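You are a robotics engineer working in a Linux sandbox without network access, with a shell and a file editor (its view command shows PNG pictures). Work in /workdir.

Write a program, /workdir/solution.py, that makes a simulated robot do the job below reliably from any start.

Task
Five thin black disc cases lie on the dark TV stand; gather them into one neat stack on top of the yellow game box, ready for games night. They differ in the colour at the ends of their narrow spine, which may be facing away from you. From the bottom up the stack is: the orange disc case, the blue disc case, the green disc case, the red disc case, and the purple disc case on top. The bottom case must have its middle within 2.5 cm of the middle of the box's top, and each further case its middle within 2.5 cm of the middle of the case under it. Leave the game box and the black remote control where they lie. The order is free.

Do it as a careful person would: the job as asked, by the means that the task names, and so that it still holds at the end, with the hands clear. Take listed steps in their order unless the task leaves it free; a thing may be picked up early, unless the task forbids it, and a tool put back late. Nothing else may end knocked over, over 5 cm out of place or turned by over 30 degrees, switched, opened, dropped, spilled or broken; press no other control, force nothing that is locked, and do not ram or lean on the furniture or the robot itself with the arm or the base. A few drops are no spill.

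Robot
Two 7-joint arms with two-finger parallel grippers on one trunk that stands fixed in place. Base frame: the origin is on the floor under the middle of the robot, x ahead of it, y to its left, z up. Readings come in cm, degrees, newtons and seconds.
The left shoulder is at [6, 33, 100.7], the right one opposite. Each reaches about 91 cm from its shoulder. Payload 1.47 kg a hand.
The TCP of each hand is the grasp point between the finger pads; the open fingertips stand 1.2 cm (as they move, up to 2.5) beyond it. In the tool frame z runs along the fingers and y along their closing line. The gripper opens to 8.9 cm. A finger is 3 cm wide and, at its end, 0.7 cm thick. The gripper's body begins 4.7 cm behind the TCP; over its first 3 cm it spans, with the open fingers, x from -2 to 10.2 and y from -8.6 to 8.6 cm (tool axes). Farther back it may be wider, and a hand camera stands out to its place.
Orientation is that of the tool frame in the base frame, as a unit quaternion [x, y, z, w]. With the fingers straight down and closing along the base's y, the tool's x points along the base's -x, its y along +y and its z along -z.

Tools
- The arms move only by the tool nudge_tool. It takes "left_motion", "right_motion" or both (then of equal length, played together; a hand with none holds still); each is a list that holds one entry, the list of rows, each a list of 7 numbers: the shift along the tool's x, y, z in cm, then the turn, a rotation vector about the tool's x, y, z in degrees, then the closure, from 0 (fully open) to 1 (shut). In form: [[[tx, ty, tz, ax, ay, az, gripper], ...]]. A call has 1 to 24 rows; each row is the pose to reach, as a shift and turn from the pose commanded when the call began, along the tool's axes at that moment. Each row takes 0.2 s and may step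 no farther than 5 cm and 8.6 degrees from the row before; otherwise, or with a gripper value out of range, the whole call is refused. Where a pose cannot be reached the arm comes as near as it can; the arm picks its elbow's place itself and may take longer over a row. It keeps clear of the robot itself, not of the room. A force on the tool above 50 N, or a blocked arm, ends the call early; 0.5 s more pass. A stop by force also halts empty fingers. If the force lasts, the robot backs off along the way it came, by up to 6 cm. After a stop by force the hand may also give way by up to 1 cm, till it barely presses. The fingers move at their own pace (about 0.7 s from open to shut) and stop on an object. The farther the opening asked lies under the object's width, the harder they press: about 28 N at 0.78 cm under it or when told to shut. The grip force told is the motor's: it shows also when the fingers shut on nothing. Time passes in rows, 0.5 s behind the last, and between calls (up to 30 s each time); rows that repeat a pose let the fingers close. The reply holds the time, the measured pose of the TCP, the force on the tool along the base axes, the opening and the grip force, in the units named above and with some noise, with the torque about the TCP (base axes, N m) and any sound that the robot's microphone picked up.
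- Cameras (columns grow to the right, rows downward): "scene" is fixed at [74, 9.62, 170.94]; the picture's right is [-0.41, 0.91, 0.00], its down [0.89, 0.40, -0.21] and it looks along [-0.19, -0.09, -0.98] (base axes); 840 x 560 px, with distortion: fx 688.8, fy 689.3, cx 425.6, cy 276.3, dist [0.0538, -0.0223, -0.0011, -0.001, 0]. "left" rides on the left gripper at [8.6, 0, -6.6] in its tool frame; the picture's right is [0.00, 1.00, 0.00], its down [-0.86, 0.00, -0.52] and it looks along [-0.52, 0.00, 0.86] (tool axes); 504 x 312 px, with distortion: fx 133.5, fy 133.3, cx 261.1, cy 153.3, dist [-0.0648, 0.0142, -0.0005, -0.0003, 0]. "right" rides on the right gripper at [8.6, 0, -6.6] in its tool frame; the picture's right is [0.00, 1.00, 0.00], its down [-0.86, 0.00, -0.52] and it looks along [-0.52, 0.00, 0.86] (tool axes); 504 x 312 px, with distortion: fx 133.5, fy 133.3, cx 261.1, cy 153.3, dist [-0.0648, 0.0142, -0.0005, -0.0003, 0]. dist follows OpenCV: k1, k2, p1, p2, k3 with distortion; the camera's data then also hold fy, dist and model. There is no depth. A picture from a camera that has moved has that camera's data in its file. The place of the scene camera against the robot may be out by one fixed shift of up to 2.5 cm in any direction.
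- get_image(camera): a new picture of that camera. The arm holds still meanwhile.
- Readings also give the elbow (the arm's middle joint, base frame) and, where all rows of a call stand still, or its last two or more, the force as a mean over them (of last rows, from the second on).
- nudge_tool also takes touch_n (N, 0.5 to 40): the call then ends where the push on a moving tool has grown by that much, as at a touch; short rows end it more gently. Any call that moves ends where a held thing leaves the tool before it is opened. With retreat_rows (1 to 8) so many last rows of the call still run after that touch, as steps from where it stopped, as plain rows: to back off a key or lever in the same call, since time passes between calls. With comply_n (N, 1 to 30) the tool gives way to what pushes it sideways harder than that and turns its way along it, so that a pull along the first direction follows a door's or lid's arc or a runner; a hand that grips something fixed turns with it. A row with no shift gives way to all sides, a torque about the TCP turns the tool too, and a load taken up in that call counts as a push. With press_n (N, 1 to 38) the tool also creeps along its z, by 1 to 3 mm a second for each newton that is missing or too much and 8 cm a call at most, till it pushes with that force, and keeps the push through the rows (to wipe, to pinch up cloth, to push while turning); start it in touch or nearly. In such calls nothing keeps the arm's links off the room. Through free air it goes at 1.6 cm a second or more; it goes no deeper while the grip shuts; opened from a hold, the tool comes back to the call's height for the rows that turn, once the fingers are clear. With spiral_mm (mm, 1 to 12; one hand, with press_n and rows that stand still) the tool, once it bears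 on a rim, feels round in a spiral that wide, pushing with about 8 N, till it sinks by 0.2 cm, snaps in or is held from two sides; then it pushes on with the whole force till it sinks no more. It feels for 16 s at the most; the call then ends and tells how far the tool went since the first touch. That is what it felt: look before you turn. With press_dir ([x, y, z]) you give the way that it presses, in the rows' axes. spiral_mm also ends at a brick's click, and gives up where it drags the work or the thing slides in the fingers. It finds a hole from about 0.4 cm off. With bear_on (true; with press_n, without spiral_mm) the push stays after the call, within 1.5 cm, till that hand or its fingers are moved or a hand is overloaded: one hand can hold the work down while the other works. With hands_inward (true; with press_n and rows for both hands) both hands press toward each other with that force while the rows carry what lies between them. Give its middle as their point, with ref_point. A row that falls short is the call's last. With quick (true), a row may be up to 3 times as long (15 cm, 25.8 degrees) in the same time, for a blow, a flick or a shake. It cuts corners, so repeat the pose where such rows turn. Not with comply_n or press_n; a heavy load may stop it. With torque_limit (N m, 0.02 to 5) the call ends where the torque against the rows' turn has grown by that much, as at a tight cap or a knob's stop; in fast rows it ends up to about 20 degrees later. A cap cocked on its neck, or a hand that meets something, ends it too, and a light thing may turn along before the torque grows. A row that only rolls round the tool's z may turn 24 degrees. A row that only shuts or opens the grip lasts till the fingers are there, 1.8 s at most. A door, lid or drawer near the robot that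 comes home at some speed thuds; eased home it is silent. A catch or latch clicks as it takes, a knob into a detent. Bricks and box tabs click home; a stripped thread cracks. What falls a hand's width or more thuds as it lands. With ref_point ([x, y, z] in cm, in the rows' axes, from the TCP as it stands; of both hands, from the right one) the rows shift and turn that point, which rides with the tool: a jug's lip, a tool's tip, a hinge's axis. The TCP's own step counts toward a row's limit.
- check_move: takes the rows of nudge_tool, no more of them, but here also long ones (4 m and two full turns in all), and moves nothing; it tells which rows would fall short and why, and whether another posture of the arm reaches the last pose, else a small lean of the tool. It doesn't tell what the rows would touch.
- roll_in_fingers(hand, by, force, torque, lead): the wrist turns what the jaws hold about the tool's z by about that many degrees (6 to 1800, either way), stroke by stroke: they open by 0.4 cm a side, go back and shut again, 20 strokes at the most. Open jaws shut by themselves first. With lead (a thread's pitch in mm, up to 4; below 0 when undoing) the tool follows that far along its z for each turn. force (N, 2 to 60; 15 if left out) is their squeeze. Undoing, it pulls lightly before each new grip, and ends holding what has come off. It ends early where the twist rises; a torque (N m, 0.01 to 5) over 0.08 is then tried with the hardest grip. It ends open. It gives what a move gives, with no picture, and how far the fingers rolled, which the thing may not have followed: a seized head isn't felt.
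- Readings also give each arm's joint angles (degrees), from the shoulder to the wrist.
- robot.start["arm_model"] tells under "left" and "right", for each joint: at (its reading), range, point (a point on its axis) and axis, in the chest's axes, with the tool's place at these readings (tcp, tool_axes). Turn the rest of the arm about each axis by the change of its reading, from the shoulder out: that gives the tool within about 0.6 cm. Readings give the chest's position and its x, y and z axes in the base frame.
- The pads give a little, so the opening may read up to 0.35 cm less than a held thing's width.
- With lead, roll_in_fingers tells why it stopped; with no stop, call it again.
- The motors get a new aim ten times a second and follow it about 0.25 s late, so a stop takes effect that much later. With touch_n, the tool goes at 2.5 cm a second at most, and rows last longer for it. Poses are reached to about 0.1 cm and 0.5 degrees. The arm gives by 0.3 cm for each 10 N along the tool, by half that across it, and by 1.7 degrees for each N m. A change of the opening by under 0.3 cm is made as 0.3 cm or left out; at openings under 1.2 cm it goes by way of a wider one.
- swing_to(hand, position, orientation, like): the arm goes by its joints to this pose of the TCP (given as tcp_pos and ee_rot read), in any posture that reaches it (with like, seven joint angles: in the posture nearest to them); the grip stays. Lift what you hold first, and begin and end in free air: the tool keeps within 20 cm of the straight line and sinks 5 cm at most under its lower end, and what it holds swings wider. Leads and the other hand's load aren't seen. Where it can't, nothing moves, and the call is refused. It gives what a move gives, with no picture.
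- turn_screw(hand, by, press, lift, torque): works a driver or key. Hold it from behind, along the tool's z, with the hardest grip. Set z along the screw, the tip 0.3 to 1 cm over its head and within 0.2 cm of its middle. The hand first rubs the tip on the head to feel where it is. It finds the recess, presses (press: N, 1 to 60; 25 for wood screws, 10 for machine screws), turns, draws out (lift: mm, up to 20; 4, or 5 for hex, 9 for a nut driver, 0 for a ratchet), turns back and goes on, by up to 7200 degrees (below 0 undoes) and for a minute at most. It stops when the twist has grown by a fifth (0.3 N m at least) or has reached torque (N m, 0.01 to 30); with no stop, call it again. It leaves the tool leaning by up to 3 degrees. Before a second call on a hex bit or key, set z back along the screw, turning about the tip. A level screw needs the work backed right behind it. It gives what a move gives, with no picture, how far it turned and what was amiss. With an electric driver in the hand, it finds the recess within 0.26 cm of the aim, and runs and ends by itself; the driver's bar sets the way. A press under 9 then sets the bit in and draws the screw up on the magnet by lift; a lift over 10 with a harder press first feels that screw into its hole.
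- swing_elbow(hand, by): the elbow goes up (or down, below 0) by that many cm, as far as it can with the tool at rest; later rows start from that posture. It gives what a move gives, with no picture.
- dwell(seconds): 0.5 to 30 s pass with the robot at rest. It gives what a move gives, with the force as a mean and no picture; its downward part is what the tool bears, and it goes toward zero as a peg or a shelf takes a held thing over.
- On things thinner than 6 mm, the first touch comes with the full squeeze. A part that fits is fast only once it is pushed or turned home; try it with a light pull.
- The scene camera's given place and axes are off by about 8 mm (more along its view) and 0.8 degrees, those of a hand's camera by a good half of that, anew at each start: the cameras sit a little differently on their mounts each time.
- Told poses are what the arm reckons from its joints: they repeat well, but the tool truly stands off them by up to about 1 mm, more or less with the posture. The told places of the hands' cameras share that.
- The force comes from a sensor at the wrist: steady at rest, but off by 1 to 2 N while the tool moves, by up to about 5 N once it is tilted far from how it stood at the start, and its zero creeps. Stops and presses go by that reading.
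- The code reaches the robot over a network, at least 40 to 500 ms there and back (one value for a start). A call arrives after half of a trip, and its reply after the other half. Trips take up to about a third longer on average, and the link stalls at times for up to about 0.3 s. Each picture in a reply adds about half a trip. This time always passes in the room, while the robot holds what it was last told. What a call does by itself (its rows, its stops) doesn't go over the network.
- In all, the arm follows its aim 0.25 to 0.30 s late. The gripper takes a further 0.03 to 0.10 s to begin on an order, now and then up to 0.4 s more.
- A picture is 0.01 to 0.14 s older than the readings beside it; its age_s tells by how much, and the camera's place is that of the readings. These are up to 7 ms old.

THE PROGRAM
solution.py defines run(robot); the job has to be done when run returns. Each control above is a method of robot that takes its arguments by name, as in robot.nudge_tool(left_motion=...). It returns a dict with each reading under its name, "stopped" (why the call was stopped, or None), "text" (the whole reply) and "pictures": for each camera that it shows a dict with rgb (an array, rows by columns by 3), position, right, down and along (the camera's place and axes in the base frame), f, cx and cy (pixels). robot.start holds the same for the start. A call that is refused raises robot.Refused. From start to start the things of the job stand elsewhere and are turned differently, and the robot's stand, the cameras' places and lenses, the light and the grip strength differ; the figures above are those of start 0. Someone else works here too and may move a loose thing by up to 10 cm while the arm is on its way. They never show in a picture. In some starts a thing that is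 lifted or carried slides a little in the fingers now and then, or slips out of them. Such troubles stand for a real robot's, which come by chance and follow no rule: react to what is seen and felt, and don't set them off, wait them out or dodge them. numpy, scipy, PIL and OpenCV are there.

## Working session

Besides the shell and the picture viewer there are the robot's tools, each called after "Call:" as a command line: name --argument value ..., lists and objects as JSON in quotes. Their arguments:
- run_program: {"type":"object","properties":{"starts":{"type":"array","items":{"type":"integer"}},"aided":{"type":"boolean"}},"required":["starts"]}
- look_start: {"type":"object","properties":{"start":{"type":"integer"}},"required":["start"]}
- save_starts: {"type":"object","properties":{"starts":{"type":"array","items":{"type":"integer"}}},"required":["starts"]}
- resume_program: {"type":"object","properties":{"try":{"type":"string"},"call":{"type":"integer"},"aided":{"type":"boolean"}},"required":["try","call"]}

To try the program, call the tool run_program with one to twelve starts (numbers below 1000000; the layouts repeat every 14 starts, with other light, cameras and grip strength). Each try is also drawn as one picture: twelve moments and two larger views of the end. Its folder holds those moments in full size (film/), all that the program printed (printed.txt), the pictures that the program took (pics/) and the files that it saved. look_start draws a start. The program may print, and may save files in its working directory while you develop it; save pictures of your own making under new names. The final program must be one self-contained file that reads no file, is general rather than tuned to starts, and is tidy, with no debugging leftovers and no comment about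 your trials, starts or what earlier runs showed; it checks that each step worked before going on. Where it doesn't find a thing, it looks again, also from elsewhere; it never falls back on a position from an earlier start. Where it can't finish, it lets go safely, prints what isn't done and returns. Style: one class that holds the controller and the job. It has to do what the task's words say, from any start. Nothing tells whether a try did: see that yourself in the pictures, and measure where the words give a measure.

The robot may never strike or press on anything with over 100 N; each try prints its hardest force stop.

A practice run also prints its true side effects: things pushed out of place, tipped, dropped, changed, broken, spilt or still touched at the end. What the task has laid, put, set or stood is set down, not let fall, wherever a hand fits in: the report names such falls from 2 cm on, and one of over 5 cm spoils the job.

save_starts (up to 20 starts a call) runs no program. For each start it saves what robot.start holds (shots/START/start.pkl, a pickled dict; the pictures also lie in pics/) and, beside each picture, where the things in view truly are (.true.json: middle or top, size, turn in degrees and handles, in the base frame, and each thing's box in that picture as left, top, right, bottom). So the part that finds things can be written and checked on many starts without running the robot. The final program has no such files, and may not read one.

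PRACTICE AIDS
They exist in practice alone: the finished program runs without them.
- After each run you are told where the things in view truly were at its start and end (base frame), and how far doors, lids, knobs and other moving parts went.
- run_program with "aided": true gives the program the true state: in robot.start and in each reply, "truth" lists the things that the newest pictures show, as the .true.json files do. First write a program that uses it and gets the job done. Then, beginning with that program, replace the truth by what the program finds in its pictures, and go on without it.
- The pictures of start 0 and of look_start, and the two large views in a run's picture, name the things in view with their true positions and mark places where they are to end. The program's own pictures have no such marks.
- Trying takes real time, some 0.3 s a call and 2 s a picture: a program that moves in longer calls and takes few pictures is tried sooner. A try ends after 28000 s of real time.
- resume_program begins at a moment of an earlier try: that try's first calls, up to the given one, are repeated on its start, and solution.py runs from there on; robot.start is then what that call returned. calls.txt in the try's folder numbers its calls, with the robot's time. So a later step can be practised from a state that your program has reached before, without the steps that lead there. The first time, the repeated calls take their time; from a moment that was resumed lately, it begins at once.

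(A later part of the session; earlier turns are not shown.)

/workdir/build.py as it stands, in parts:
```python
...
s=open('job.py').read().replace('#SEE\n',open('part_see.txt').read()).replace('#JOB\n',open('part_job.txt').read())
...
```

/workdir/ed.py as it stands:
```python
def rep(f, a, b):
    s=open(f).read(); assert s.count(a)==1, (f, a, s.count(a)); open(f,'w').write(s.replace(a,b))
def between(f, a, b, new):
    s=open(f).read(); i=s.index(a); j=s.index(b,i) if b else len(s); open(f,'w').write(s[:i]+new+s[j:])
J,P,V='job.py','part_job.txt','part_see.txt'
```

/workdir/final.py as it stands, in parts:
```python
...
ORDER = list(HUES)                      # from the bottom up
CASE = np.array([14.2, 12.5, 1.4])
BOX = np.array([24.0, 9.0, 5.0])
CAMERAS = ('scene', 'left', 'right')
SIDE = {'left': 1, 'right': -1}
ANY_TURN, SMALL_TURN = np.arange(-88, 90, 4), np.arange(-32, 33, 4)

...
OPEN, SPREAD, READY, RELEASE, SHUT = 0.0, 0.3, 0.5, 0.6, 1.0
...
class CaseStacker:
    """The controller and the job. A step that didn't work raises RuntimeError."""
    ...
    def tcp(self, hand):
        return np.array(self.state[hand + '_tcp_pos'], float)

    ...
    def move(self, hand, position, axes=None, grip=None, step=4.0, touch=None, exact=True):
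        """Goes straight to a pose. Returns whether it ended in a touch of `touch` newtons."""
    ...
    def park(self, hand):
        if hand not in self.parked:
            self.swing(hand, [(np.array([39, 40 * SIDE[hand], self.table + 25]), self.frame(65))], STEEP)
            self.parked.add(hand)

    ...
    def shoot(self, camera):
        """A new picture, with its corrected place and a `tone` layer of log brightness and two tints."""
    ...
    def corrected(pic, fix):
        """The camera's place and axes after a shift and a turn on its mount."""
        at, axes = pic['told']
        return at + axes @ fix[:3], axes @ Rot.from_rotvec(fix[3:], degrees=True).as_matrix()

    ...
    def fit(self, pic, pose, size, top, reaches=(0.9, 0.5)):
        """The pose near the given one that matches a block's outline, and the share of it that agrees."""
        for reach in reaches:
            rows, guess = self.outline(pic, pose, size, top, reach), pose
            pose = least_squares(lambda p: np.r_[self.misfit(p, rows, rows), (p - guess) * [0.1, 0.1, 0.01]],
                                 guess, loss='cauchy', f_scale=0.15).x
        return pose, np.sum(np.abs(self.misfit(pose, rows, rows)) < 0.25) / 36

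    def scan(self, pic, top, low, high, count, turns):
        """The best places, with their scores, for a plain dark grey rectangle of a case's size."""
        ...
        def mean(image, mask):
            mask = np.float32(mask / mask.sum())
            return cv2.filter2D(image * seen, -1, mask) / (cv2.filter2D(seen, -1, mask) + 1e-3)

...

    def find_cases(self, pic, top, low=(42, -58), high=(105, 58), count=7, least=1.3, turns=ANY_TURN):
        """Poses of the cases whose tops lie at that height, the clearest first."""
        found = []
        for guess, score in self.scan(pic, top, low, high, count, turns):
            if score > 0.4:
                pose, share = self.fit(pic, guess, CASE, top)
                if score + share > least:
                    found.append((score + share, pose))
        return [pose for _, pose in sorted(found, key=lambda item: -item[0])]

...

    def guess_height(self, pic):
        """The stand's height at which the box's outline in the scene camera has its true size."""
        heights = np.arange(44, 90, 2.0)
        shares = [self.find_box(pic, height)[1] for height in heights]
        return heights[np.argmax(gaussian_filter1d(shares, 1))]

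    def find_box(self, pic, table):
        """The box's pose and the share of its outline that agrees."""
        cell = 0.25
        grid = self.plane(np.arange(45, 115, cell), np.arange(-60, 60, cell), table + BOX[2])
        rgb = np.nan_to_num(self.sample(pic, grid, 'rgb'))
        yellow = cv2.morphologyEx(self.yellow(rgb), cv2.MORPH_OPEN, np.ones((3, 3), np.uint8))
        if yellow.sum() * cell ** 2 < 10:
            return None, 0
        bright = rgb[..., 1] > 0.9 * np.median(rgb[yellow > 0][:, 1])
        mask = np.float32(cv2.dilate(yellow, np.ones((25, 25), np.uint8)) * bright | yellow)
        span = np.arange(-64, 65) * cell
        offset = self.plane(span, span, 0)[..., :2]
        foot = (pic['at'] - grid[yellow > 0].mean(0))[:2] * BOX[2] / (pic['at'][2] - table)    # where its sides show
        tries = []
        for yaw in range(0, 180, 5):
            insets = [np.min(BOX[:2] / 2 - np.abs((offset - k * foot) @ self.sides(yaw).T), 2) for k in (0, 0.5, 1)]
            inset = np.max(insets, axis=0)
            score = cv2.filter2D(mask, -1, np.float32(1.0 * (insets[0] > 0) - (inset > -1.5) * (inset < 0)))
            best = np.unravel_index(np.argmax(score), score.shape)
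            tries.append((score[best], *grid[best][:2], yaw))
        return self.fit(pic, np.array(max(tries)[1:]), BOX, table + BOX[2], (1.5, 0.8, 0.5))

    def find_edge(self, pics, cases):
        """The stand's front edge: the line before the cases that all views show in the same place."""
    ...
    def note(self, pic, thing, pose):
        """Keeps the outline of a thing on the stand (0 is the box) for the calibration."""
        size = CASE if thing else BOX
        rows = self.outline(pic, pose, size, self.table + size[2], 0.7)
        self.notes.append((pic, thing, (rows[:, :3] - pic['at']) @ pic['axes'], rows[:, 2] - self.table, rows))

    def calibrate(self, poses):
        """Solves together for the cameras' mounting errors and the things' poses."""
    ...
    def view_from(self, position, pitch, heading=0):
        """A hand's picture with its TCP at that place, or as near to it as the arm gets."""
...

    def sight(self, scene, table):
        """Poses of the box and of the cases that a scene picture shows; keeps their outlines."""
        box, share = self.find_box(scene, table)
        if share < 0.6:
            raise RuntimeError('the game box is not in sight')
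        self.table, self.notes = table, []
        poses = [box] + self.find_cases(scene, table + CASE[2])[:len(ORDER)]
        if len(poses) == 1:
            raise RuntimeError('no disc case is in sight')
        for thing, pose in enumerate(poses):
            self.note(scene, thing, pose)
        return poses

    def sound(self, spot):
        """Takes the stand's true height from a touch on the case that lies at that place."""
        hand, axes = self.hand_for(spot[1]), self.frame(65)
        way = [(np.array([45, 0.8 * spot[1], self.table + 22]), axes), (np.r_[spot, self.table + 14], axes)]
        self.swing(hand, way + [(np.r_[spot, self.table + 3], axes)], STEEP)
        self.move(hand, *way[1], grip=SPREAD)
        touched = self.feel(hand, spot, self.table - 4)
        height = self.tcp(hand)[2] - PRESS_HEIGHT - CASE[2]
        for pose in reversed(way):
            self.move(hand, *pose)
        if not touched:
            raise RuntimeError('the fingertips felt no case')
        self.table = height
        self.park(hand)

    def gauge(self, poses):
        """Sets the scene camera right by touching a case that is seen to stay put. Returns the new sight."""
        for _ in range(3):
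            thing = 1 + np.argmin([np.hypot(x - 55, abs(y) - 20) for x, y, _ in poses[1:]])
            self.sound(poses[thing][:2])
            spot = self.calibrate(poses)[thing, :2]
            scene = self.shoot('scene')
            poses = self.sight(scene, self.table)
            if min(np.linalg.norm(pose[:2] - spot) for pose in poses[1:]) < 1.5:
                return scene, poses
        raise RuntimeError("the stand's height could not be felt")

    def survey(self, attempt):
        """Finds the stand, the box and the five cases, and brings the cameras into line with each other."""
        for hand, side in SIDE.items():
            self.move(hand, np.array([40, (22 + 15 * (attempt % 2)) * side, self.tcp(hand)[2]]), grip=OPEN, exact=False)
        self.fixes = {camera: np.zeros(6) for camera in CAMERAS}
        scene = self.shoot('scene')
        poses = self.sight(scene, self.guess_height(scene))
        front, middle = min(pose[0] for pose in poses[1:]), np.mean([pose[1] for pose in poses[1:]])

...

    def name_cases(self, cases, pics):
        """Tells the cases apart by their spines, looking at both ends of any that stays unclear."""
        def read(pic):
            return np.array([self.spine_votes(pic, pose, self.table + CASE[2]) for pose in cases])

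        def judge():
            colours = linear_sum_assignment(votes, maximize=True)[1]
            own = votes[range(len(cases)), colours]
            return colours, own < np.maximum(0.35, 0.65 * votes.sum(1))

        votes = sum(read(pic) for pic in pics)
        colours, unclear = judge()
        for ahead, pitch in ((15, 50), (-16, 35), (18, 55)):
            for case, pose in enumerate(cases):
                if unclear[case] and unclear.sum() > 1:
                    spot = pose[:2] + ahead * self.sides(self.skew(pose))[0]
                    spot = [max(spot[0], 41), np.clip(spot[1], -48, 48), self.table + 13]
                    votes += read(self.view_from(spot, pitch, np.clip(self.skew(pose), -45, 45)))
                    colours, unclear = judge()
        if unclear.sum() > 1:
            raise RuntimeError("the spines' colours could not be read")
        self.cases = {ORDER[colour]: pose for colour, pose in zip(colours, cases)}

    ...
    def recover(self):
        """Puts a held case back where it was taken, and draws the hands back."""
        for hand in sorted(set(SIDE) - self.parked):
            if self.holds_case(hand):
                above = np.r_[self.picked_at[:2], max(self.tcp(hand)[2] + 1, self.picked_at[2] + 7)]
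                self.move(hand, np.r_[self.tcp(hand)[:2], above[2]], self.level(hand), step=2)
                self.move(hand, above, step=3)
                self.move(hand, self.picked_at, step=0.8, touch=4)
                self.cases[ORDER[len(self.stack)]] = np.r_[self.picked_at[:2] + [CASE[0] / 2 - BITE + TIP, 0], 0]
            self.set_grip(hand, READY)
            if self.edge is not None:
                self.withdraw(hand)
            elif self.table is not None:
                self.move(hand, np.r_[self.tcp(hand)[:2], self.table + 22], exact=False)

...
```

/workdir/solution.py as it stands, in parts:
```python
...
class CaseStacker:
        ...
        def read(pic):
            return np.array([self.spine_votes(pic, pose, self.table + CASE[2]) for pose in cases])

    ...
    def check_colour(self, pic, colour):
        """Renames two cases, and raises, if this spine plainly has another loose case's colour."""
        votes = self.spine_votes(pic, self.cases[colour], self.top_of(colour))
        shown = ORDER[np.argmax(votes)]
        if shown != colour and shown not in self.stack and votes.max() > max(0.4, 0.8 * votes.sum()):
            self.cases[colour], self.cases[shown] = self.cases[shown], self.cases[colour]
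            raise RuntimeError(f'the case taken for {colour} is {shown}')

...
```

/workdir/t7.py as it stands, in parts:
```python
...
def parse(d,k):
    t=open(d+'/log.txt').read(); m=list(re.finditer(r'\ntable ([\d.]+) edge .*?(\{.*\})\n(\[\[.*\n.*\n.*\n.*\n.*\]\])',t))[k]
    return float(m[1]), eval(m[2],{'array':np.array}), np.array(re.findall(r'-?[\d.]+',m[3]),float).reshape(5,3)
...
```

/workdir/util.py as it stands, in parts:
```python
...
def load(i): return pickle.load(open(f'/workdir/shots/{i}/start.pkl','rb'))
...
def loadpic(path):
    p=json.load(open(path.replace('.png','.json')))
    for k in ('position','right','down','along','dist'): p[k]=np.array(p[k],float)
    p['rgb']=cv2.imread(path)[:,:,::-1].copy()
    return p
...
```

```bash
cd /workdir && python3 - <<'EOF'
from ed import *
rep(J, "ANY_TURN, SMALL_TURN =", "LOW, HIGH = (42, -58), (105, 58)        # corners of the area in which cases are sought\nANY_TURN, SMALL_TURN =")
rep(V, "low=(42, -58), high=(105, 58), count=7", "low=LOW, high=HIGH, count=7")
between(V, "    def guess_height(self, pic):", "    def find_box(", '''    def guess_height(self, pic):
        """The stand's height at which the box, or else the cases, have their true size in a scene picture."""
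        heights = np.arange(44, 90, 2.0)
        fits = [self.find_box(pic, height)[1] for height in heights]
        if max(fits) < 0.7:
            scans = [self.scan(pic, height + CASE[2], LOW, HIGH, 4, ANY_TURN) for height in heights]
            fits = [sum(score for _, score in found) for found in scans]
        return heights[np.argmax(gaussian_filter1d(fits, 1))]

''')
rep(V, '''        """Keeps the outline of a thing on the stand (0 is the box) for the calibration."""
        size = CASE if thing else BOX
''', '''        """Keeps the outline of a thing on the stand for the calibration; the box is numbered after the cases."""
        size = CASE if thing < len(ORDER) else BOX
''')
between(P, "    def sight(self, scene, table):", "    def sound(", '''    def sight(self, scene, table):
        """Poses of the cases that a scene picture shows on a stand of that height; keeps their outlines."""
        poses = self.find_cases(scene, table + CASE[2])[:len(ORDER)]
        if not poses:
            raise RuntimeError('no disc case is in sight')
        self.table, self.notes = table, []
        for thing, pose in enumerate(poses):
            self.note(scene, thing, pose)
        return poses

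''')
rep(P, "thing = 1 + np.argmin([np.hypot(x - 55, abs(y) - 20) for x, y, _ in poses[1:]])", "thing = np.argmin([np.hypot(x - 55, abs(y) - 20) for x, y, _ in poses])")
rep(P, "- spot) for pose in poses[1:]) < 1.5", "- spot) for pose in poses) < 1.5")
between(P, "    def survey(self, attempt):", "    def name_cases(", '''    def complete(self, poses, front, middle):
        """Looks from above till all five cases are among the poses. Returns the pictures."""
        pics = []
        for ahead, aside in ((-3, 18), (-3, -18), (2, 38), (2, -38), (8, 15), (8, -15)):
            pic = self.view_from([front + ahead, middle / 2 + aside, self.table + 22.5], 65 if ahead < 5 else 40)
            pics.append(pic)
            below = pic['at'][:2]
            for pose in self.find_cases(pic, self.table + CASE[2], below - [15, 28], below + 28, 4, 1.1):
                apart = [np.linalg.norm(pose[:2] - known[:2]) for known in poses]
                if min(apart) > 11 and len(poses) < len(ORDER):
                    poses.append(pose)
                    self.note(pic, len(poses) - 1, pose)
                elif min(apart) < 5:
                    self.note(pic, np.argmin(apart), pose)
            if len(pics) >= 2 and len(poses) == len(ORDER):
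                return pics
        raise RuntimeError(f'only {len(poses)} disc cases were found')

    def look_for_box(self, scene):
        """The box's pose and a picture that shows it well: the scene's or, failing that, a hand's."""
        for aside in (None, 5, -22, 28, -5):
            pic = scene if aside is None else self.view_from([64, aside, self.table + 22], 35)
            box, share = self.find_box(pic, self.table)
            if share > 0.6:
                self.note(pic, len(ORDER), box)
                return box, pic
        raise RuntimeError('the game box is not in sight')

    def survey(self, attempt):
        """Finds the stand, the box and the five cases, and brings the cameras into line with each other."""
        for hand, side in SIDE.items():
            self.move(hand, np.array([40, (22 + 15 * (attempt % 2)) * side, self.tcp(hand)[2]]), grip=OPEN, exact=False)
        self.fixes = {camera: np.zeros(6) for camera in CAMERAS}
        scene = self.shoot('scene')
        poses = self.sight(scene, self.guess_height(scene))
        front, middle = min(pose[0] for pose in poses), np.mean([pose[1] for pose in poses])
        facing = []
        for hand, side in SIDE.items():
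            self.move(hand, np.array([max(front - 16, 40), middle / 2 + 19 * side, self.table + 20.5]))
            facing.append(self.shoot(hand))
        scene, poses = self.gauge(poses)
        above = self.complete(poses, front, middle)
        box, pic = self.look_for_box(scene)
        poses.append(box)
        above += [] if pic is scene else [pic]

        for last in (False, True):
            poses, self.notes = self.calibrate(poses), []
            for pic in [scene] + facing + above:
                pic['at'], pic['axes'] = self.corrected(pic, self.fixes[pic['name']])
                for thing, pose in enumerate(poses):
                    if not last and (pic is scene or abs(pose[1] - pic['at'][1]) < 28):
                        self.note(pic, thing, pose)
        cases, self.box = poses[:-1], poses[-1]
        for pic in above[:2]:
            if max(self.fit(pic, pose, CASE, self.table + CASE[2], (0.5,))[1] for pose in cases) < 0.6:
                raise RuntimeError('the cameras do not agree')
        self.edge = self.find_edge([scene] + above[:2], cases)
        self.lanes = cases[:, 1].min(), cases[:, 1].max()
        self.name_cases(cases, facing + above)
        for hand in SIDE:
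            self.park(hand)

''')
rep(P, """            elif self.table is not None:
                self.move(hand, np.r_[self.tcp(hand)[:2], self.table + 22], exact=False)""",
"""            elif self.table is not None and self.tcp(hand)[2] < self.table + 18:
                self.move(hand, np.r_[self.tcp(hand)[:2], self.table + 22], exact=False)""")
EOF
python3 build.py; awk 'length>120' final.py
cat > t11.py <<'EOF'
# height guess from the cases alone
import glob
from util import *
from final import *
from multiprocessing import Pool
cv2.setNumThreads(1)
class R:
    start=load(0)
    def get_image(s,camera): return {'pictures':{camera:loadpic(s.f)}}
def go(f):
    r=R(); r.f=f; S=CaseStacker(r); S.fixes={k:np.zeros(6) for k in CAMERAS}; p=S.shoot('scene')
    S.find_box=lambda *a:(None,0)
    h=S.guess_height(p); return int(h),len(S.find_cases(p,h+1.4))
if __name__=='__main__':
    fs=sorted(glob.glob('runs/02[56]*/pics/003_scene.png'))
    with Pool(2) as P: print(P.map(go,fs,1))
EOF
time timeout 560 python3 t11.py; cat build.py; head -c 900 hook.txt
```

```text
[(66, 5), (68, 5), (64, 5), (66, 5), (66, 5), (64, 5), (68, 5), (68, 3), (68, 5), (66, 5), (66, 5), (64, 5), (66, 5), (68, 5), (64, 5), (66, 5), (66, 5), (66, 5), (68, 5)]
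import sys
s=open('job.py').read().replace('#SEE\n',open('part_see.txt').read()).replace('#JOB\n',open('part_job.txt').read())
open('final.py','w').write(s)
if len(sys.argv)>1: s+=open(sys.argv[1]).read()
open('solution.py','w').write(s)


# dev logging only
import time, contextlib, traceback
np.set_printoptions(precision=2, suppress=True, linewidth=200)
class Dev(CaseStacker):
    calls = 0; T0 = time.time(); npic = 0
    def move(s, hand, position, axes=None, grip=None, step=4.0, touch=None, exact=True):
        s.calls += 1
        if s.calls > 400 or time.time() - s.T0 > 3600: raise KeyboardInterrupt
        try: return super().move(hand, position, axes, grip, step, touch, exact)
        finally:
            st = s.state
            print('  %.0f' % st['time_s'], hand[0], s.tcp(hand), 'e%.2f' % np.linalg.norm(s.tcp(hand) - position), st[hand + '_force'], 'gap', st[hand + '_finger_gap'], (st['stopped'] or '')[:110].split('by as much')[0], [l for l in st['text'].split('\n') if 'sound' in l or 'heard' in l or 'microph' in l] or '')
    def swing(s, hand, way, family):
        super().swing(hand, way, family); print('  s
real	2m36.362s
user	4m47.595s
sys	0m2.711s
```

```bash
cd /workdir && python3 - <<'EOF'
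s=open('dev.txt').read()
s=s.replace("    def check_colour(s,","    def find_box(s, pic, table):\n        if pic['name'] == 'scene': return None, 0\n        r = super().find_box(pic, table); print('Hook: hand box', r); return r\n    def check_colour(s,",1)
open('blind.txt','w').write(s)
EOF
python3 build.py blind.txt && python3 -c "import ast;ast.parse(open('solution.py').read())"
```

```text
(no output)
```

Call:
run_program --starts '[10391,133,137]' --aided true

```text
start 10391: the program ran to its end; ended at 393 s after 232 calls; force stops 0; side effects: none; picture: runs/030_start10391/film.png
truly, at the start (base frame, cm): disc case middle [58.0, -3.3, 68.3], turned 90.0 degrees; board game box middle [79.0, -2.0, 70.1], turned 142.0 degrees; disc case middle [58.0, 15.7, 68.3], turned 90.0 degrees; disc case middle [58.0, -22.3, 68.3], turned 90.0 degrees; disc case middle [58.0, -40.3, 68.3], turned -90.0 degrees; disc case middle [58.0, 33.7, 68.3], turned 90.0 degrees; remote control middle [82.0, -30.0, 68.5], turned -90.0 degrees
truly, at the end (base frame, cm): disc case middle [79.0, -1.8, 73.3], turned -116.0 degrees; board game box middle [79.0, -2.0, 70.1], turned 142.0 degrees; disc case middle [78.6, -1.7, 74.7], turned -116.0 degrees; disc case middle [79.0, -1.8, 76.1], turned -117.0 degrees; disc case middle [78.5, -1.9, 77.5], turned -117.0 degrees; disc case middle [78.9, -1.8, 78.9], turned -117.0 degrees
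truly, parts that move: router front aerial turns from 0 (shut) to 75 (open) degrees: 0 at the start, 0 to 0 on the way, 0 at the end; router power button slides from 0 (shut) to 3 (open) mm: -0 at the start, -0 to -0 on the way, -0 at the end; router pairing button slides from 0 (shut) to 3 (open) mm: -0 at the start, -0 to -0 on the way, -0 at the end; router rear aerial turns from 0 (shut) to 75 (open) degrees: 0 at the start, 0 to 0 on the way, 0 at the end; backup battery power button slides from 0 (shut) to 3 (open) mm: -0 at the start, -0 to -0 on the way, -0 at the end; backup battery test button slides from 0 (shut) to 3 (open) mm: -0 at the start, -0 to -0 on the way, -0 at the end
Hook: hand box (array([ 78.32,  -2.01, 141.78]), np.float64(1.0))
Done: all five cases are stacked on the box.

start 133: the program ran to its end; ended at 394 s after 230 calls; force stops 0; side effects: none; picture: runs/030_start133/film.png
truly, at the start (base frame, cm): disc case middle [58.0, 6.7, 68.3], turned 90.0 degrees; board game box middle [87.5, 9.2, 70.1], turned 63.0 degrees; disc case middle [58.0, 25.7, 68.3], turned 90.0 degrees; disc case middle [58.0, -12.3, 68.3], turned 90.0 degrees; disc case middle [58.0, -30.3, 68.3], turned -90.0 degrees; disc case middle [58.0, 43.7, 68.3], turned 90.0 degrees; remote control middle [82.0, -20.0, 68.5], turned -90.0 degrees
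truly, at the end (base frame, cm): disc case middle [87.4, 9.2, 73.3], turned -8.0 degrees; board game box middle [87.5, 9.2, 70.1], turned 63.0 degrees; disc case middle [87.4, 9.1, 74.7], turned 6.0 degrees; disc case middle [87.1, 9.2, 76.1], turned 15.0 degrees; disc case middle [87.4, 9.1, 77.5], turned -123.0 degrees; disc case middle [87.4, 9.0, 78.9], turned -124.0 degrees
truly, parts that move: router front aerial turns from 0 (shut) to 75 (open) degrees: 0 at the start, 0 to 0 on the way, 0 at the end; backup battery power button slides from 0 (shut) to 3 (open) mm: -0 at the start, -0 to -0 on the way, -0 at the end; backup battery test button slides from 0 (shut) to 3 (open) mm: -0 at the start, -0 to -0 on the way, -0 at the end; router power button slides from 0 (shut) to 3 (open) mm: -0 at the start, -0 to -0 on the way, -0 at the end
Hook: hand box (array([87.65,  9.24, 62.98]), np.float64(0.7222222222222222))
Done: all five cases are stacked on the box.

start 137: the program ran to its end; ended at 426 s after 248 calls; force stops 0; side effects: none; picture: runs/030_start137/film.png
truly, at the start (base frame, cm): disc case middle [58.0, -3.3, 68.3], turned 90.0 degrees; board game box middle [74.3, -0.3, 70.1], turned -93.0 degrees; disc case middle [58.0, 15.7, 68.3], turned 90.0 degrees; disc case middle [58.0, -22.3, 68.3], turned 90.0 degrees; disc case middle [58.0, -40.3, 68.3], turned -90.0 degrees; disc case middle [58.0, 33.7, 68.3], turned 90.0 degrees
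truly, at the end (base frame, cm): disc case middle [74.4, -0.4, 73.3], turned 175.0 degrees; board game box middle [74.3, -0.3, 70.1], turned -93.0 degrees; disc case middle [75.0, -0.3, 74.7], turned 150.0 degrees; disc case middle [74.3, -0.5, 76.1], turned 74.0 degrees; disc case middle [74.5, -0.5, 77.5], turned 62.0 degrees; disc case middle [74.3, -0.3, 78.9], turned 62.0 degrees
truly, parts that move: router front aerial turns from 0 (shut) to 75 (open) degrees: 0 at the start, 0 to 0 on the way, 0 at the end; backup battery power button slides from 0 (shut) to 3 (open) mm: -0 at the start, -0 to -0 on the way, -0 at the end; router power button slides from 0 (shut) to 3 (open) mm: -0 at the start, -0 to -0 on the way, -0 at the end; router pairing button slides from 0 (shut) to 3 (open) mm: -0 at the start, -0 to -0 on the way, -0 at the end; backup battery test button slides from 0 (shut) to 3 (open) mm: -0 at the start, -0 to -0 on the way, -0 at the end
Hook: hand box (array([74.96, -0.57, 87.87]), np.float64(0.5))
Hook: hand box (array([74.08, -0.31, 87.81]), np.float64(0.9722222222222222))
Done: all five cases are stacked on the box.
```

```bash
cd /workdir && python3 build.py && cmp solution.py final.py && cp solution.py clean_v3.py; awk 'length>120' solution.py; wc -l solution.py; grep -n "truth\|open(\|Dev" solution.py; python3 -c "print([ (60000+1015*k+k)%14 for k in range(14)], [60000+1015*k+k for k in range(14)]); print([(400002+14001*k)%14 for k in range(14)], [400002+14001*k for k in range(14)])"
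```

```text
1001 solution.py
[10, 4, 12, 6, 0, 8, 2, 10, 4, 12, 6, 0, 8, 2] [60000, 61016, 62032, 63048, 64064, 65080, 66096, 67112, 68128, 69144, 70160, 71176, 72192, 73208]
[8, 9, 10, 11, 12, 13, 0, 1, 2, 3, 4, 5, 6, 7] [400002, 414003, 428004, 442005, 456006, 470007, 484008, 498009, 512010, 526011, 540012, 554013, 568014, 582015]
```

Call:
run_program --starts '[400002,414003,428004,442005,456006,470007,484008]'

```text
start 400002: the program ran to its end; ended at 436 s after 226 calls; force stops 0; side effects: none; picture: runs/031_start400002/film.png
truly, at the start (base frame, cm): disc case middle [58.0, 1.7, 68.3], turned 90.0 degrees; board game box middle [77.4, 4.0, 70.1], turned 67.0 degrees; disc case middle [58.0, 20.7, 68.3], turned 90.0 degrees; disc case middle [58.0, -17.3, 68.3], turned 90.0 degrees; disc case middle [58.0, -35.3, 68.3], turned -90.0 degrees; disc case middle [58.0, 38.7, 68.3], turned 90.0 degrees; remote control middle [82.0, -25.0, 68.5], turned -90.0 degrees
truly, at the end (base frame, cm): disc case middle [77.4, 4.1, 73.3], turned -14.0 degrees; board game box middle [77.4, 4.0, 70.1], turned 67.0 degrees; disc case middle [77.5, 4.1, 74.7], turned -70.0 degrees; disc case middle [77.3, 4.2, 76.1], turned -69.0 degrees; disc case middle [77.3, 4.0, 77.5], turned -68.0 degrees; disc case middle [77.4, 4.1, 78.9], turned -68.0 degrees
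truly, parts that move: router front aerial turns from 0 (shut) to 75 (open) degrees: 0 at the start, 0 to 0 on the way, 0 at the end; backup battery power button slides from 0 (shut) to 3 (open) mm: -0 at the start, -0 to -0 on the way, -0 at the end; backup battery test button slides from 0 (shut) to 3 (open) mm: -0 at the start, -0 to -0 on the way, -0 at the end
The orange case is on the stack.
The blue case is on the stack.
The green case is on the stack.
The red case is on the stack.
The purple case is on the stack.
Done: all five cases are stacked on the box.

start 414003: the program ran to its end; ended at 395 s after 227 calls; force stops 0; side effects: none; picture: runs/031_start414003/film.png
truly, at the start (base frame, cm): disc case middle [58.0, -3.3, 68.3], turned 90.0 degrees; board game box middle [79.6, 1.1, 70.1], turned -76.0 degrees; disc case middle [58.0, 15.7, 68.3], turned 90.0 degrees; disc case middle [58.0, -22.3, 68.3], turned 90.0 degrees; disc case middle [58.0, -40.3, 68.3], turned -90.0 degrees; disc case middle [58.0, 33.7, 68.3], turned 90.0 degrees; remote control middle [82.0, -30.0, 68.5], turned -90.0 degrees
truly, at the end (base frame, cm): disc case middle [79.7, 1.1, 73.3], turned 40.0 degrees; board game box middle [79.6, 1.1, 70.1], turned -76.0 degrees; disc case middle [79.8, 1.1, 74.7], turned -127.0 degrees; disc case middle [79.5, 1.0, 76.1], turned -125.0 degrees; disc case middle [79.7, 1.0, 77.5], turned -121.0 degrees; disc case middle [79.2, 1.1, 78.9], turned -121.0 degrees
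truly, parts that move: router front aerial turns from 0 (shut) to 75 (open) degrees: 0 at the start, 0 to 0 on the way, 0 at the end; backup battery power button slides from 0 (shut) to 3 (open) mm: -0 at the start, -0 to -0 on the way, -0 at the end; router power button slides from 0 (shut) to 3 (open) mm: -0 at the start, -0 to -0 on the way, -0 at the end; router pairing button slides from 0 (shut) to 3 (open) mm: -0 at the start, -0 to -0 on the way, -0 at the end; backup battery test button slides from 0 (shut) to 3 (open) mm: -0 at the start, -0 to -0 on the way, -0 at the end
The orange case is on the stack.
The blue case is on the stack.
The green case is on the stack.
The red case is on the stack.
The purple case is on the stack.
Done: all five cases are stacked on the box.

start 428004: the program ran to its end; ended at 405 s after 225 calls; force stops 0; side effects: none; picture: runs/031_start428004/film.png
truly, at the start (base frame, cm): disc case middle [63.0, 6.7, 68.3], turned 90.0 degrees; board game box middle [81.7, 11.2, 70.1], turned 74.0 degrees; disc case middle [63.0, 25.7, 68.3], turned 90.0 degrees; disc case middle [63.0, -12.3, 68.3], turned 90.0 degrees; disc case middle [63.0, -30.3, 68.3], turned -90.0 degrees; disc case middle [63.0, 43.7, 68.3], turned 90.0 degrees; remote control middle [87.0, -20.0, 68.5], turned -90.0 degrees
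truly, at the end (base frame, cm): disc case middle [81.9, 10.9, 73.3], turned -144.0 degrees; board game box middle [81.7, 11.2, 70.1], turned 74.0 degrees; disc case middle [81.4, 11.2, 74.7], turned -139.0 degrees; disc case middle [81.8, 11.1, 76.1], turned -149.0 degrees; disc case middle [82.7, 11.2, 77.5], turned -139.0 degrees; disc case middle [81.3, 11.2, 78.9], turned -139.0 degrees
truly, parts that move: router front aerial turns from 0 (shut) to 75 (open) degrees: 0 at the start, 0 to 0 on the way, 0 at the end; power strip switch slides from 0 (shut) to 12 (open) mm: 12 at the start, 12 to 12 on the way, 12 at the end; backup battery power button slides from 0 (shut) to 3 (open) mm: -0 at the start, -0 to -0 on the way, -0 at the end; backup battery test button slides from 0 (shut) to 3 (open) mm: -0 at the start, -0 to -0 on the way, -0 at the end
The orange case is on the stack.
The blue case is on the stack.
The green case is on the stack.
The red case is on the stack.
The purple case is on the stack.
Done: all five cases are stacked on the box.

start 442005: the program ran to its end; ended at 467 s after 226 calls; force stops 0; side effects: none; picture: runs/031_start442005/film.png
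truly, at the start (base frame, cm): disc case middle [58.0, -3.3, 68.3], turned 90.0 degrees; board game box middle [74.3, -0.3, 70.1], turned -93.0 degrees; disc case middle [58.0, 15.7, 68.3], turned 90.0 degrees; disc case middle [58.0, -22.3, 68.3], turned 90.0 degrees; disc case middle [58.0, -40.3, 68.3], turned -90.0 degrees; disc case middle [58.0, 33.7, 68.3], turned 90.0 degrees; remote control middle [82.0, -30.0, 68.5], turned -90.0 degrees
truly, at the end (base frame, cm): disc case middle [74.4, -0.4, 73.3], turned -63.0 degrees; board game box middle [74.3, -0.3, 70.1], turned -93.0 degrees; disc case middle [74.3, 0.0, 74.7], turned -65.0 degrees; disc case middle [74.4, -0.2, 76.1], turned -56.0 degrees; disc case middle [74.3, -0.1, 77.5], turned -49.0 degrees; disc case middle [74.0, 0.0, 78.9], turned -49.0 degrees
truly, parts that move: router front aerial turns from 0 (shut) to 75 (open) degrees: 0 at the start, 0 to 0 on the way, 0 at the end; backup battery power button slides from 0 (shut) to 3 (open) mm: -0 at the start, -0 to -0 on the way, -0 at the end; router power button slides from 0 (shut) to 3 (open) mm: -0 at the start, -0 to -0 on the way, -0 at the end; router pairing button slides from 0 (shut) to 3 (open) mm: -0 at the start, -0 to -0 on the way, -0 at the end; router rear aerial turns from 0 (shut) to 75 (open) degrees: 0 at the start, 0 to 0 on the way, 0 at the end; backup battery test button slides from 0 (shut) to 3 (open) mm: -0 at the start, -0 to -0 on the way, -0 at the end
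The orange case is on the stack.
The blue case is on the stack.
The green case is on the stack.
The red case is on the stack.
The purple case is on the stack.
Done: all five cases are stacked on the box.

start 456006: the program ran to its end; ended at 465 s after 230 calls; force stops 0; side effects: none; picture: runs/031_start456006/film.png
truly, at the start (base frame, cm): disc case middle [63.0, -3.3, 68.3], turned 90.0 degrees; board game box middle [81.4, -0.3, 70.1], turned -78.0 degrees; disc case middle [63.0, 15.7, 68.3], turned 90.0 degrees; disc case middle [63.0, -22.3, 68.3], turned 90.0 degrees; disc case middle [63.0, -40.3, 68.3], turned -90.0 degrees; disc case middle [63.0, 33.7, 68.3], turned 90.0 degrees
truly, at the end (base frame, cm): disc case middle [81.5, -0.2, 73.3], turned 16.0 degrees; board game box middle [81.4, -0.3, 70.1], turned -78.0 degrees; disc case middle [81.3, -0.1, 74.7], turned 21.0 degrees; disc case middle [81.4, -0.3, 76.1], turned 24.0 degrees; disc case middle [81.1, -0.5, 77.5], turned 18.0 degrees; disc case middle [81.0, -0.1, 78.9], turned 18.0 degrees
truly, parts that move: router front aerial turns from 0 (shut) to 75 (open) degrees: 0 at the start, 0 to 0 on the way, 0 at the end; router power button slides from 0 (shut) to 3 (open) mm: -0 at the start, -0 to -0 on the way, -0 at the end; router pairing button slides from 0 (shut) to 3 (open) mm: -0 at the start, -0 to -0 on the way, -0 at the end; router rear aerial turns from 0 (shut) to 75 (open) degrees: 0 at the start, 0 to 0 on the way, 0 at the end; backup battery power button slides from 0 (shut) to 3 (open) mm: -0 at the start, -0 to -0 on the way, -0 at the end; backup battery test button slides from 0 (shut) to 3 (open) mm: -0 at the start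, -0 to -0 on the way, -0 at the end
The orange case is on the stack.
The blue case is on the stack.
The green case is on the stack.
The red case is on the stack.
The purple case is on the stack.
Done: all five cases are stacked on the box.

start 470007: the program ran to its end; ended at 359 s after 225 calls; force stops 0; side effects: none; picture: runs/031_start470007/film.png
truly, at the start (base frame, cm): disc case middle [58.0, 1.7, 68.3], turned 90.0 degrees; board game box middle [76.8, 3.1, 70.1], turned 78.0 degrees; disc case middle [58.0, 20.7, 68.3], turned 90.0 degrees; disc case middle [58.0, -17.3, 68.3], turned 90.0 degrees; disc case middle [58.0, -35.3, 68.3], turned -90.0 degrees; disc case middle [58.0, 38.7, 68.3], turned 90.0 degrees; remote control middle [82.0, -25.0, 68.5], turned -90.0 degrees
truly, at the end (base frame, cm): disc case middle [77.0, 3.1, 73.3], turned -102.0 degrees; board game box middle [76.8, 3.1, 70.1], turned 78.0 degrees; disc case middle [77.0, 3.2, 74.7], turned -48.0 degrees; disc case middle [76.7, 3.0, 76.1], turned -56.0 degrees; disc case middle [76.9, 3.2, 77.5], turned -68.0 degrees; disc case middle [76.7, 3.6, 78.9], turned -68.0 degrees
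truly, parts that move: router front aerial turns from 0 (shut) to 75 (open) degrees: 0 at the start, 0 to 0 on the way, 0 at the end; power strip switch slides from 0 (shut) to 12 (open) mm: 12 at the start, 12 to 12 on the way, 12 at the end; backup battery power button slides from 0 (shut) to 3 (open) mm: -0 at the start, -0 to -0 on the way, -0 at the end; backup battery test button slides from 0 (shut) to 3 (open) mm: -0 at the start, -0 to -0 on the way, -0 at the end
The orange case is on the stack.
The blue case is on the stack.
The green case is on the stack.
The red case is on the stack.
The purple case is on the stack.
Done: all five cases are stacked on the box.

start 484008: the program ran to its end; ended at 365 s after 225 calls; force stops 0; side effects: none; picture: runs/031_start484008/film.png
truly, at the start (base frame, cm): disc case middle [63.0, 1.7, 68.3], turned 90.0 degrees; board game box middle [84.0, 3.5, 70.1], turned 117.0 degrees; disc case middle [63.0, 20.7, 68.3], turned 90.0 degrees; disc case middle [63.0, -17.3, 68.3], turned 90.0 degrees; disc case middle [63.0, -35.3, 68.3], turned -90.0 degrees; disc case middle [63.0, 38.7, 68.3], turned 90.0 degrees; remote control middle [87.0, -25.0, 68.5], turned -90.0 degrees
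truly, at the end (base frame, cm): disc case middle [84.5, 3.4, 73.3], turned -150.0 degrees; board game box middle [84.0, 3.5, 70.1], turned 117.0 degrees; disc case middle [84.5, 3.5, 74.7], turned -113.0 degrees; disc case middle [84.9, 3.3, 76.1], turned -21.0 degrees; disc case middle [84.2, 3.4, 77.5], turned -14.0 degrees; disc case middle [83.8, 3.4, 78.9], turned -14.0 degrees
truly, parts that move: router front aerial turns from 0 (shut) to 75 (open) degrees: 0 at the start, 0 to 0 on the way, 0 at the end; power strip switch slides from 0 (shut) to 12 (open) mm: 12 at the start, 12 to 12 on the way, 12 at the end; backup battery power button slides from 0 (shut) to 3 (open) mm: -0 at the start, -0 to -0 on the way, -0 at the end; backup battery test button slides from 0 (shut) to 3 (open) mm: -0 at the start, -0 to -0 on the way, -0 at the end
The orange case is on the stack.
The blue case is on the stack.
The green case is on the stack.
The red case is on the stack.
The purple case is on the stack.
Done: all five cases are stacked on the box.
```

Call:
run_program --starts '[498009,512010,526011,540012,554013,568014,582015]'

```text
start 498009: the program ran to its end; ended at 541 s after 270 calls; force stops 0; side effects: none; picture: runs/032_start498009/film.png
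truly, at the start (base frame, cm): disc case middle [58.0, 1.7, 68.3], turned 90.0 degrees; board game box middle [82.4, 4.2, 70.1], turned 41.0 degrees; disc case middle [58.0, 20.7, 68.3], turned 90.0 degrees; disc case middle [58.0, -17.3, 68.3], turned 90.0 degrees; disc case middle [58.0, -35.3, 68.3], turned -90.0 degrees; disc case middle [58.0, 38.7, 68.3], turned 90.0 degrees; remote control middle [82.0, -25.0, 68.5], turned -90.0 degrees
truly, at the end (base frame, cm): disc case middle [82.9, 4.3, 73.3], turned -138.0 degrees; board game box middle [82.4, 4.2, 70.1], turned 41.0 degrees; disc case middle [82.9, 4.4, 74.7], turned -135.0 degrees; disc case middle [83.0, 4.4, 76.1], turned -82.0 degrees; disc case middle [83.0, 4.3, 77.5], turned -81.0 degrees; disc case middle [82.5, 4.5, 78.9], turned -81.0 degrees
truly, parts that move: router front aerial turns from 0 (shut) to 75 (open) degrees: 0 at the start, 0 to 0 on the way, 0 at the end; backup battery power button slides from 0 (shut) to 3 (open) mm: -0 at the start, -0 to -0 on the way, -0 at the end; backup battery test button slides from 0 (shut) to 3 (open) mm: -0 at the start, -0 to -0 on the way, -0 at the end; router power button slides from 0 (shut) to 3 (open) mm: -0 at the start, -0 to -0 on the way, -0 at the end
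The orange case is on the stack.
The blue case is on the stack.
The green case is on the stack.
The red case is on the stack.
The purple case is on the stack.
Done: all five cases are stacked on the box.

start 512010: the program ran to its end; ended at 464 s after 226 calls; force stops 0; side effects: none; picture: runs/032_start512010/film.png
truly, at the start (base frame, cm): disc case middle [58.0, 1.7, 68.3], turned 90.0 degrees; board game box middle [75.6, 3.4, 70.1], turned 68.0 degrees; disc case middle [58.0, 20.7, 68.3], turned 90.0 degrees; disc case middle [58.0, -17.3, 68.3], turned 90.0 degrees; disc case middle [58.0, -35.3, 68.3], turned -90.0 degrees; disc case middle [58.0, 38.7, 68.3], turned 90.0 degrees; remote control middle [82.0, -25.0, 68.5], turned -90.0 degrees
truly, at the end (base frame, cm): disc case middle [75.6, 3.4, 73.3], turned -26.0 degrees; board game box middle [75.6, 3.4, 70.1], turned 68.0 degrees; disc case middle [75.2, 3.5, 74.7], turned -50.0 degrees; disc case middle [75.3, 3.5, 76.1], turned -55.0 degrees; disc case middle [75.5, 3.4, 77.5], turned -55.0 degrees; disc case middle [75.4, 3.4, 78.9], turned -55.0 degrees
truly, parts that move: router front aerial turns from 0 (shut) to 75 (open) degrees: 0 at the start, 0 to 0 on the way, 0 at the end; backup battery power button slides from 0 (shut) to 3 (open) mm: -0 at the start, -0 to -0 on the way, -0 at the end; backup battery test button slides from 0 (shut) to 3 (open) mm: -0 at the start, -0 to -0 on the way, -0 at the end
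The orange case is on the stack.
The blue case is on the stack.
The green case is on the stack.
The red case is on the stack.
The purple case is on the stack.
Done: all five cases are stacked on the box.

start 526011: the program ran to its end; ended at 357 s after 226 calls; force stops 0; side effects: none; picture: runs/032_start526011/film.png
truly, at the start (base frame, cm): disc case middle [58.0, -3.2, 68.3], turned 90.0 degrees; board game box middle [79.0, -2.0, 70.1], turned 142.0 degrees; disc case middle [58.0, 15.8, 68.3], turned 90.0 degrees; disc case middle [58.0, -22.2, 68.3], turned 90.0 degrees; disc case middle [58.0, -40.3, 68.3], turned -90.0 degrees; disc case middle [58.0, 33.8, 68.3], turned 90.0 degrees
truly, at the end (base frame, cm): disc case middle [79.2, -2.1, 73.3], turned -117.0 degrees; board game box middle [79.0, -2.0, 70.1], turned 142.0 degrees; disc case middle [79.3, -1.9, 74.7], turned -117.0 degrees; disc case middle [79.1, -2.2, 76.1], turned -117.0 degrees; disc case middle [79.2, -2.2, 77.5], turned -116.0 degrees; disc case middle [79.1, -2.1, 78.9], turned -116.0 degrees
truly, parts that move: router front aerial turns from 0 (shut) to 75 (open) degrees: 0 at the start, 0 to 0 on the way, 0 at the end; router power button slides from 0 (shut) to 3 (open) mm: -0 at the start, -0 to -0 on the way, -0 at the end; router pairing button slides from 0 (shut) to 3 (open) mm: -0 at the start, -0 to -0 on the way, -0 at the end; router rear aerial turns from 0 (shut) to 75 (open) degrees: 0 at the start, 0 to 0 on the way, 0 at the end; backup battery power button slides from 0 (shut) to 3 (open) mm: -0 at the start, -0 to -0 on the way, -0 at the end; backup battery test button slides from 0 (shut) to 3 (open) mm: -0 at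 the start, -0 to -0 on the way, -0 at the end
The orange case is on the stack.
The blue case is on the stack.
The green case is on the stack.
The red case is on the stack.
The purple case is on the stack.
Done: all five cases are stacked on the box.

start 540012: the program ran to its end; ended at 451 s after 225 calls; force stops 0; side effects: none; picture: runs/032_start540012/film.png
truly, at the start (base frame, cm): disc case middle [58.0, 1.7, 68.3], turned 90.0 degrees; board game box middle [81.3, 6.2, 70.1], turned -132.0 degrees; disc case middle [58.0, 20.7, 68.3], turned 90.0 degrees; disc case middle [58.0, -17.3, 68.3], turned 90.0 degrees; disc case middle [58.0, -35.3, 68.3], turned -90.0 degrees; disc case middle [58.0, 38.7, 68.3], turned 90.0 degrees; remote control middle [82.0, -25.0, 68.5], turned -90.0 degrees
truly, at the end (base frame, cm): disc case middle [81.3, 5.9, 73.3], turned -63.0 degrees; board game box middle [81.3, 6.2, 70.1], turned -132.0 degrees; disc case middle [81.4, 6.3, 74.7], turned -62.0 degrees; disc case middle [80.9, 6.1, 76.1], turned -61.0 degrees; disc case middle [81.3, 6.2, 77.5], turned -63.0 degrees; disc case middle [81.2, 6.3, 78.9], turned -63.0 degrees
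truly, parts that move: router front aerial turns from 0 (shut) to 75 (open) degrees: 0 at the start, 0 to 0 on the way, 0 at the end; backup battery power button slides from 0 (shut) to 3 (open) mm: -0 at the start, -0 to -0 on the way, -0 at the end; backup battery test button slides from 0 (shut) to 3 (open) mm: -0 at the start, -0 to -0 on the way, -0 at the end; router power button slides from 0 (shut) to 3 (open) mm: -0 at the start, -0 to -0 on the way, -0 at the end
The orange case is on the stack.
The blue case is on the stack.
The green case is on the stack.
The red case is on the stack.
The purple case is on the stack.
Done: all five cases are stacked on the box.

start 554013: the program ran to its end; ended at 362 s after 226 calls; force stops 0; side effects: none; picture: runs/032_start554013/film.png
truly, at the start (base frame, cm): disc case middle [63.0, -3.2, 68.3], turned 90.0 degrees; board game box middle [80.8, -1.2, 70.1], turned 104.0 degrees; disc case middle [63.0, 15.8, 68.3], turned 90.0 degrees; disc case middle [63.0, -22.2, 68.3], turned 90.0 degrees; disc case middle [63.0, -40.3, 68.3], turned -90.0 degrees; disc case middle [63.0, 33.8, 68.3], turned 90.0 degrees
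truly, at the end (base frame, cm): disc case middle [81.0, -1.1, 73.3], turned -179.0 degrees; board game box middle [80.8, -1.2, 70.1], turned 104.0 degrees; disc case middle [81.4, -1.3, 74.7], turned 170.0 degrees; disc case middle [80.7, -1.4, 76.1], turned -171.0 degrees; disc case middle [81.4, -1.2, 77.5], turned -157.0 degrees; disc case middle [80.9, -1.1, 78.9], turned -157.0 degrees
truly, parts that move: router front aerial turns from 0 (shut) to 75 (open) degrees: 0 at the start, 0 to 0 on the way, 0 at the end; backup battery power button slides from 0 (shut) to 3 (open) mm: -0 at the start, -0 to -0 on the way, -0 at the end; router power button slides from 0 (shut) to 3 (open) mm: -0 at the start, -0 to -0 on the way, -0 at the end; router pairing button slides from 0 (shut) to 3 (open) mm: -0 at the start, -0 to -0 on the way, -0 at the end; router rear aerial turns from 0 (shut) to 75 (open) degrees: 0 at the start, 0 to 0 on the way, 0 at the end; backup battery test button slides from 0 (shut) to 3 (open) mm: -0 at the start, -0 to -0 on the way, -0 at the end
The orange case is on the stack.
The blue case is on the stack.
The green case is on the stack.
The red case is on the stack.
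The purple case is on the stack.
Done: all five cases are stacked on the box.

start 568014: the program ran to its end; ended at 406 s after 225 calls; force stops 0; side effects: none; picture: runs/032_start568014/film.png
truly, at the start (base frame, cm): disc case middle [63.0, 1.7, 68.3], turned 90.0 degrees; board game box middle [80.1, 6.3, 70.1], turned -72.0 degrees; disc case middle [63.0, 20.7, 68.3], turned 90.0 degrees; disc case middle [63.0, -17.3, 68.3], turned 90.0 degrees; disc case middle [63.0, -35.3, 68.3], turned -90.0 degrees; disc case middle [63.0, 38.7, 68.3], turned 90.0 degrees; remote control middle [87.0, -25.0, 68.5], turned -90.0 degrees
truly, at the end (base frame, cm): disc case middle [80.4, 6.0, 73.3], turned -31.0 degrees; board game box middle [80.1, 6.3, 70.1], turned -72.0 degrees; disc case middle [80.1, 6.5, 74.7], turned -124.0 degrees; disc case middle [80.0, 6.3, 76.1], turned -122.0 degrees; disc case middle [79.9, 6.1, 77.5], turned -121.0 degrees; disc case middle [79.7, 6.5, 78.9], turned -121.0 degrees
truly, parts that move: router front aerial turns from 0 (shut) to 75 (open) degrees: 0 at the start, 0 to 0 on the way, 0 at the end; power strip switch slides from 0 (shut) to 12 (open) mm: 12 at the start, 12 to 12 on the way, 12 at the end; backup battery power button slides from 0 (shut) to 3 (open) mm: -0 at the start, -0 to -0 on the way, -0 at the end; backup battery test button slides from 0 (shut) to 3 (open) mm: -0 at the start, -0 to -0 on the way, -0 at the end
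The orange case is on the stack.
The blue case is on the stack.
The green case is on the stack.
The red case is on the stack.
The purple case is on the stack.
Done: all five cases are stacked on the box.

start 582015: the program ran to its end; ended at 407 s after 225 calls; force stops 0; side effects: none; picture: runs/032_start582015/film.png
truly, at the start (base frame, cm): disc case middle [58.0, 6.7, 68.3], turned 90.0 degrees; board game box middle [87.5, 9.2, 70.1], turned 63.0 degrees; disc case middle [58.0, 25.7, 68.3], turned 90.0 degrees; disc case middle [58.0, -12.3, 68.3], turned 90.0 degrees; disc case middle [58.0, -30.3, 68.3], turned -90.0 degrees; disc case middle [58.0, 43.7, 68.3], turned 90.0 degrees; remote control middle [82.0, -20.0, 68.5], turned -90.0 degrees
truly, at the end (base frame, cm): disc case middle [87.5, 9.0, 73.3], turned -25.0 degrees; board game box middle [87.5, 9.2, 70.1], turned 63.0 degrees; disc case middle [87.5, 9.0, 74.7], turned -20.0 degrees; disc case middle [86.9, 9.0, 76.1], turned -119.0 degrees; disc case middle [87.3, 8.9, 77.5], turned -119.0 degrees; disc case middle [87.1, 9.3, 78.9], turned -119.0 degrees
truly, parts that move: router front aerial turns from 0 (shut) to 75 (open) degrees: 0 at the start, 0 to 0 on the way, 0 at the end; backup battery power button slides from 0 (shut) to 3 (open) mm: -0 at the start, -0 to -0 on the way, -0 at the end; backup battery test button slides from 0 (shut) to 3 (open) mm: -0 at the start, -0 to -0 on the way, -0 at the end
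The orange case is on the stack.
The blue case is on the stack.
The green case is on the stack.
The red case is on the stack.
The purple case is on the stack.
Done: all five cases are stacked on the box.
```

```bash
cd /workdir && cmp solution.py runs/032_start498009/solution.py && cmp solution.py runs/031_start400002/solution.py && echo "same file"; grep -c "truth\|open(\|Dev" solution.py; grep -c "^class " solution.py; ls runs/032_start498009/pics | grep png | tr '\n' ' ' | sed 's/.png//g'
```

```text
same file
0
1
000_left 000_right 000_scene 003_scene 006_left 008_right 024_scene 038_scene 043_left 051_right 061_left 067_left 075_right 081_right 088_left 095_right 099_scene 105_left 112_left 120_scene 121_left 127_scene 129_scene 142_scene 147_left 154_left 162_scene 163_left 169_scene 171_scene 183_scene 190_right 196_right 204_scene 205_right 211_scene 213_scene 224_scene 229_right 236_right 243_scene 244_right 250_scene 252_scene 263_scene 269_left 276_left 283_scene 284_left 290_scene 292_scene 303_scene 
```

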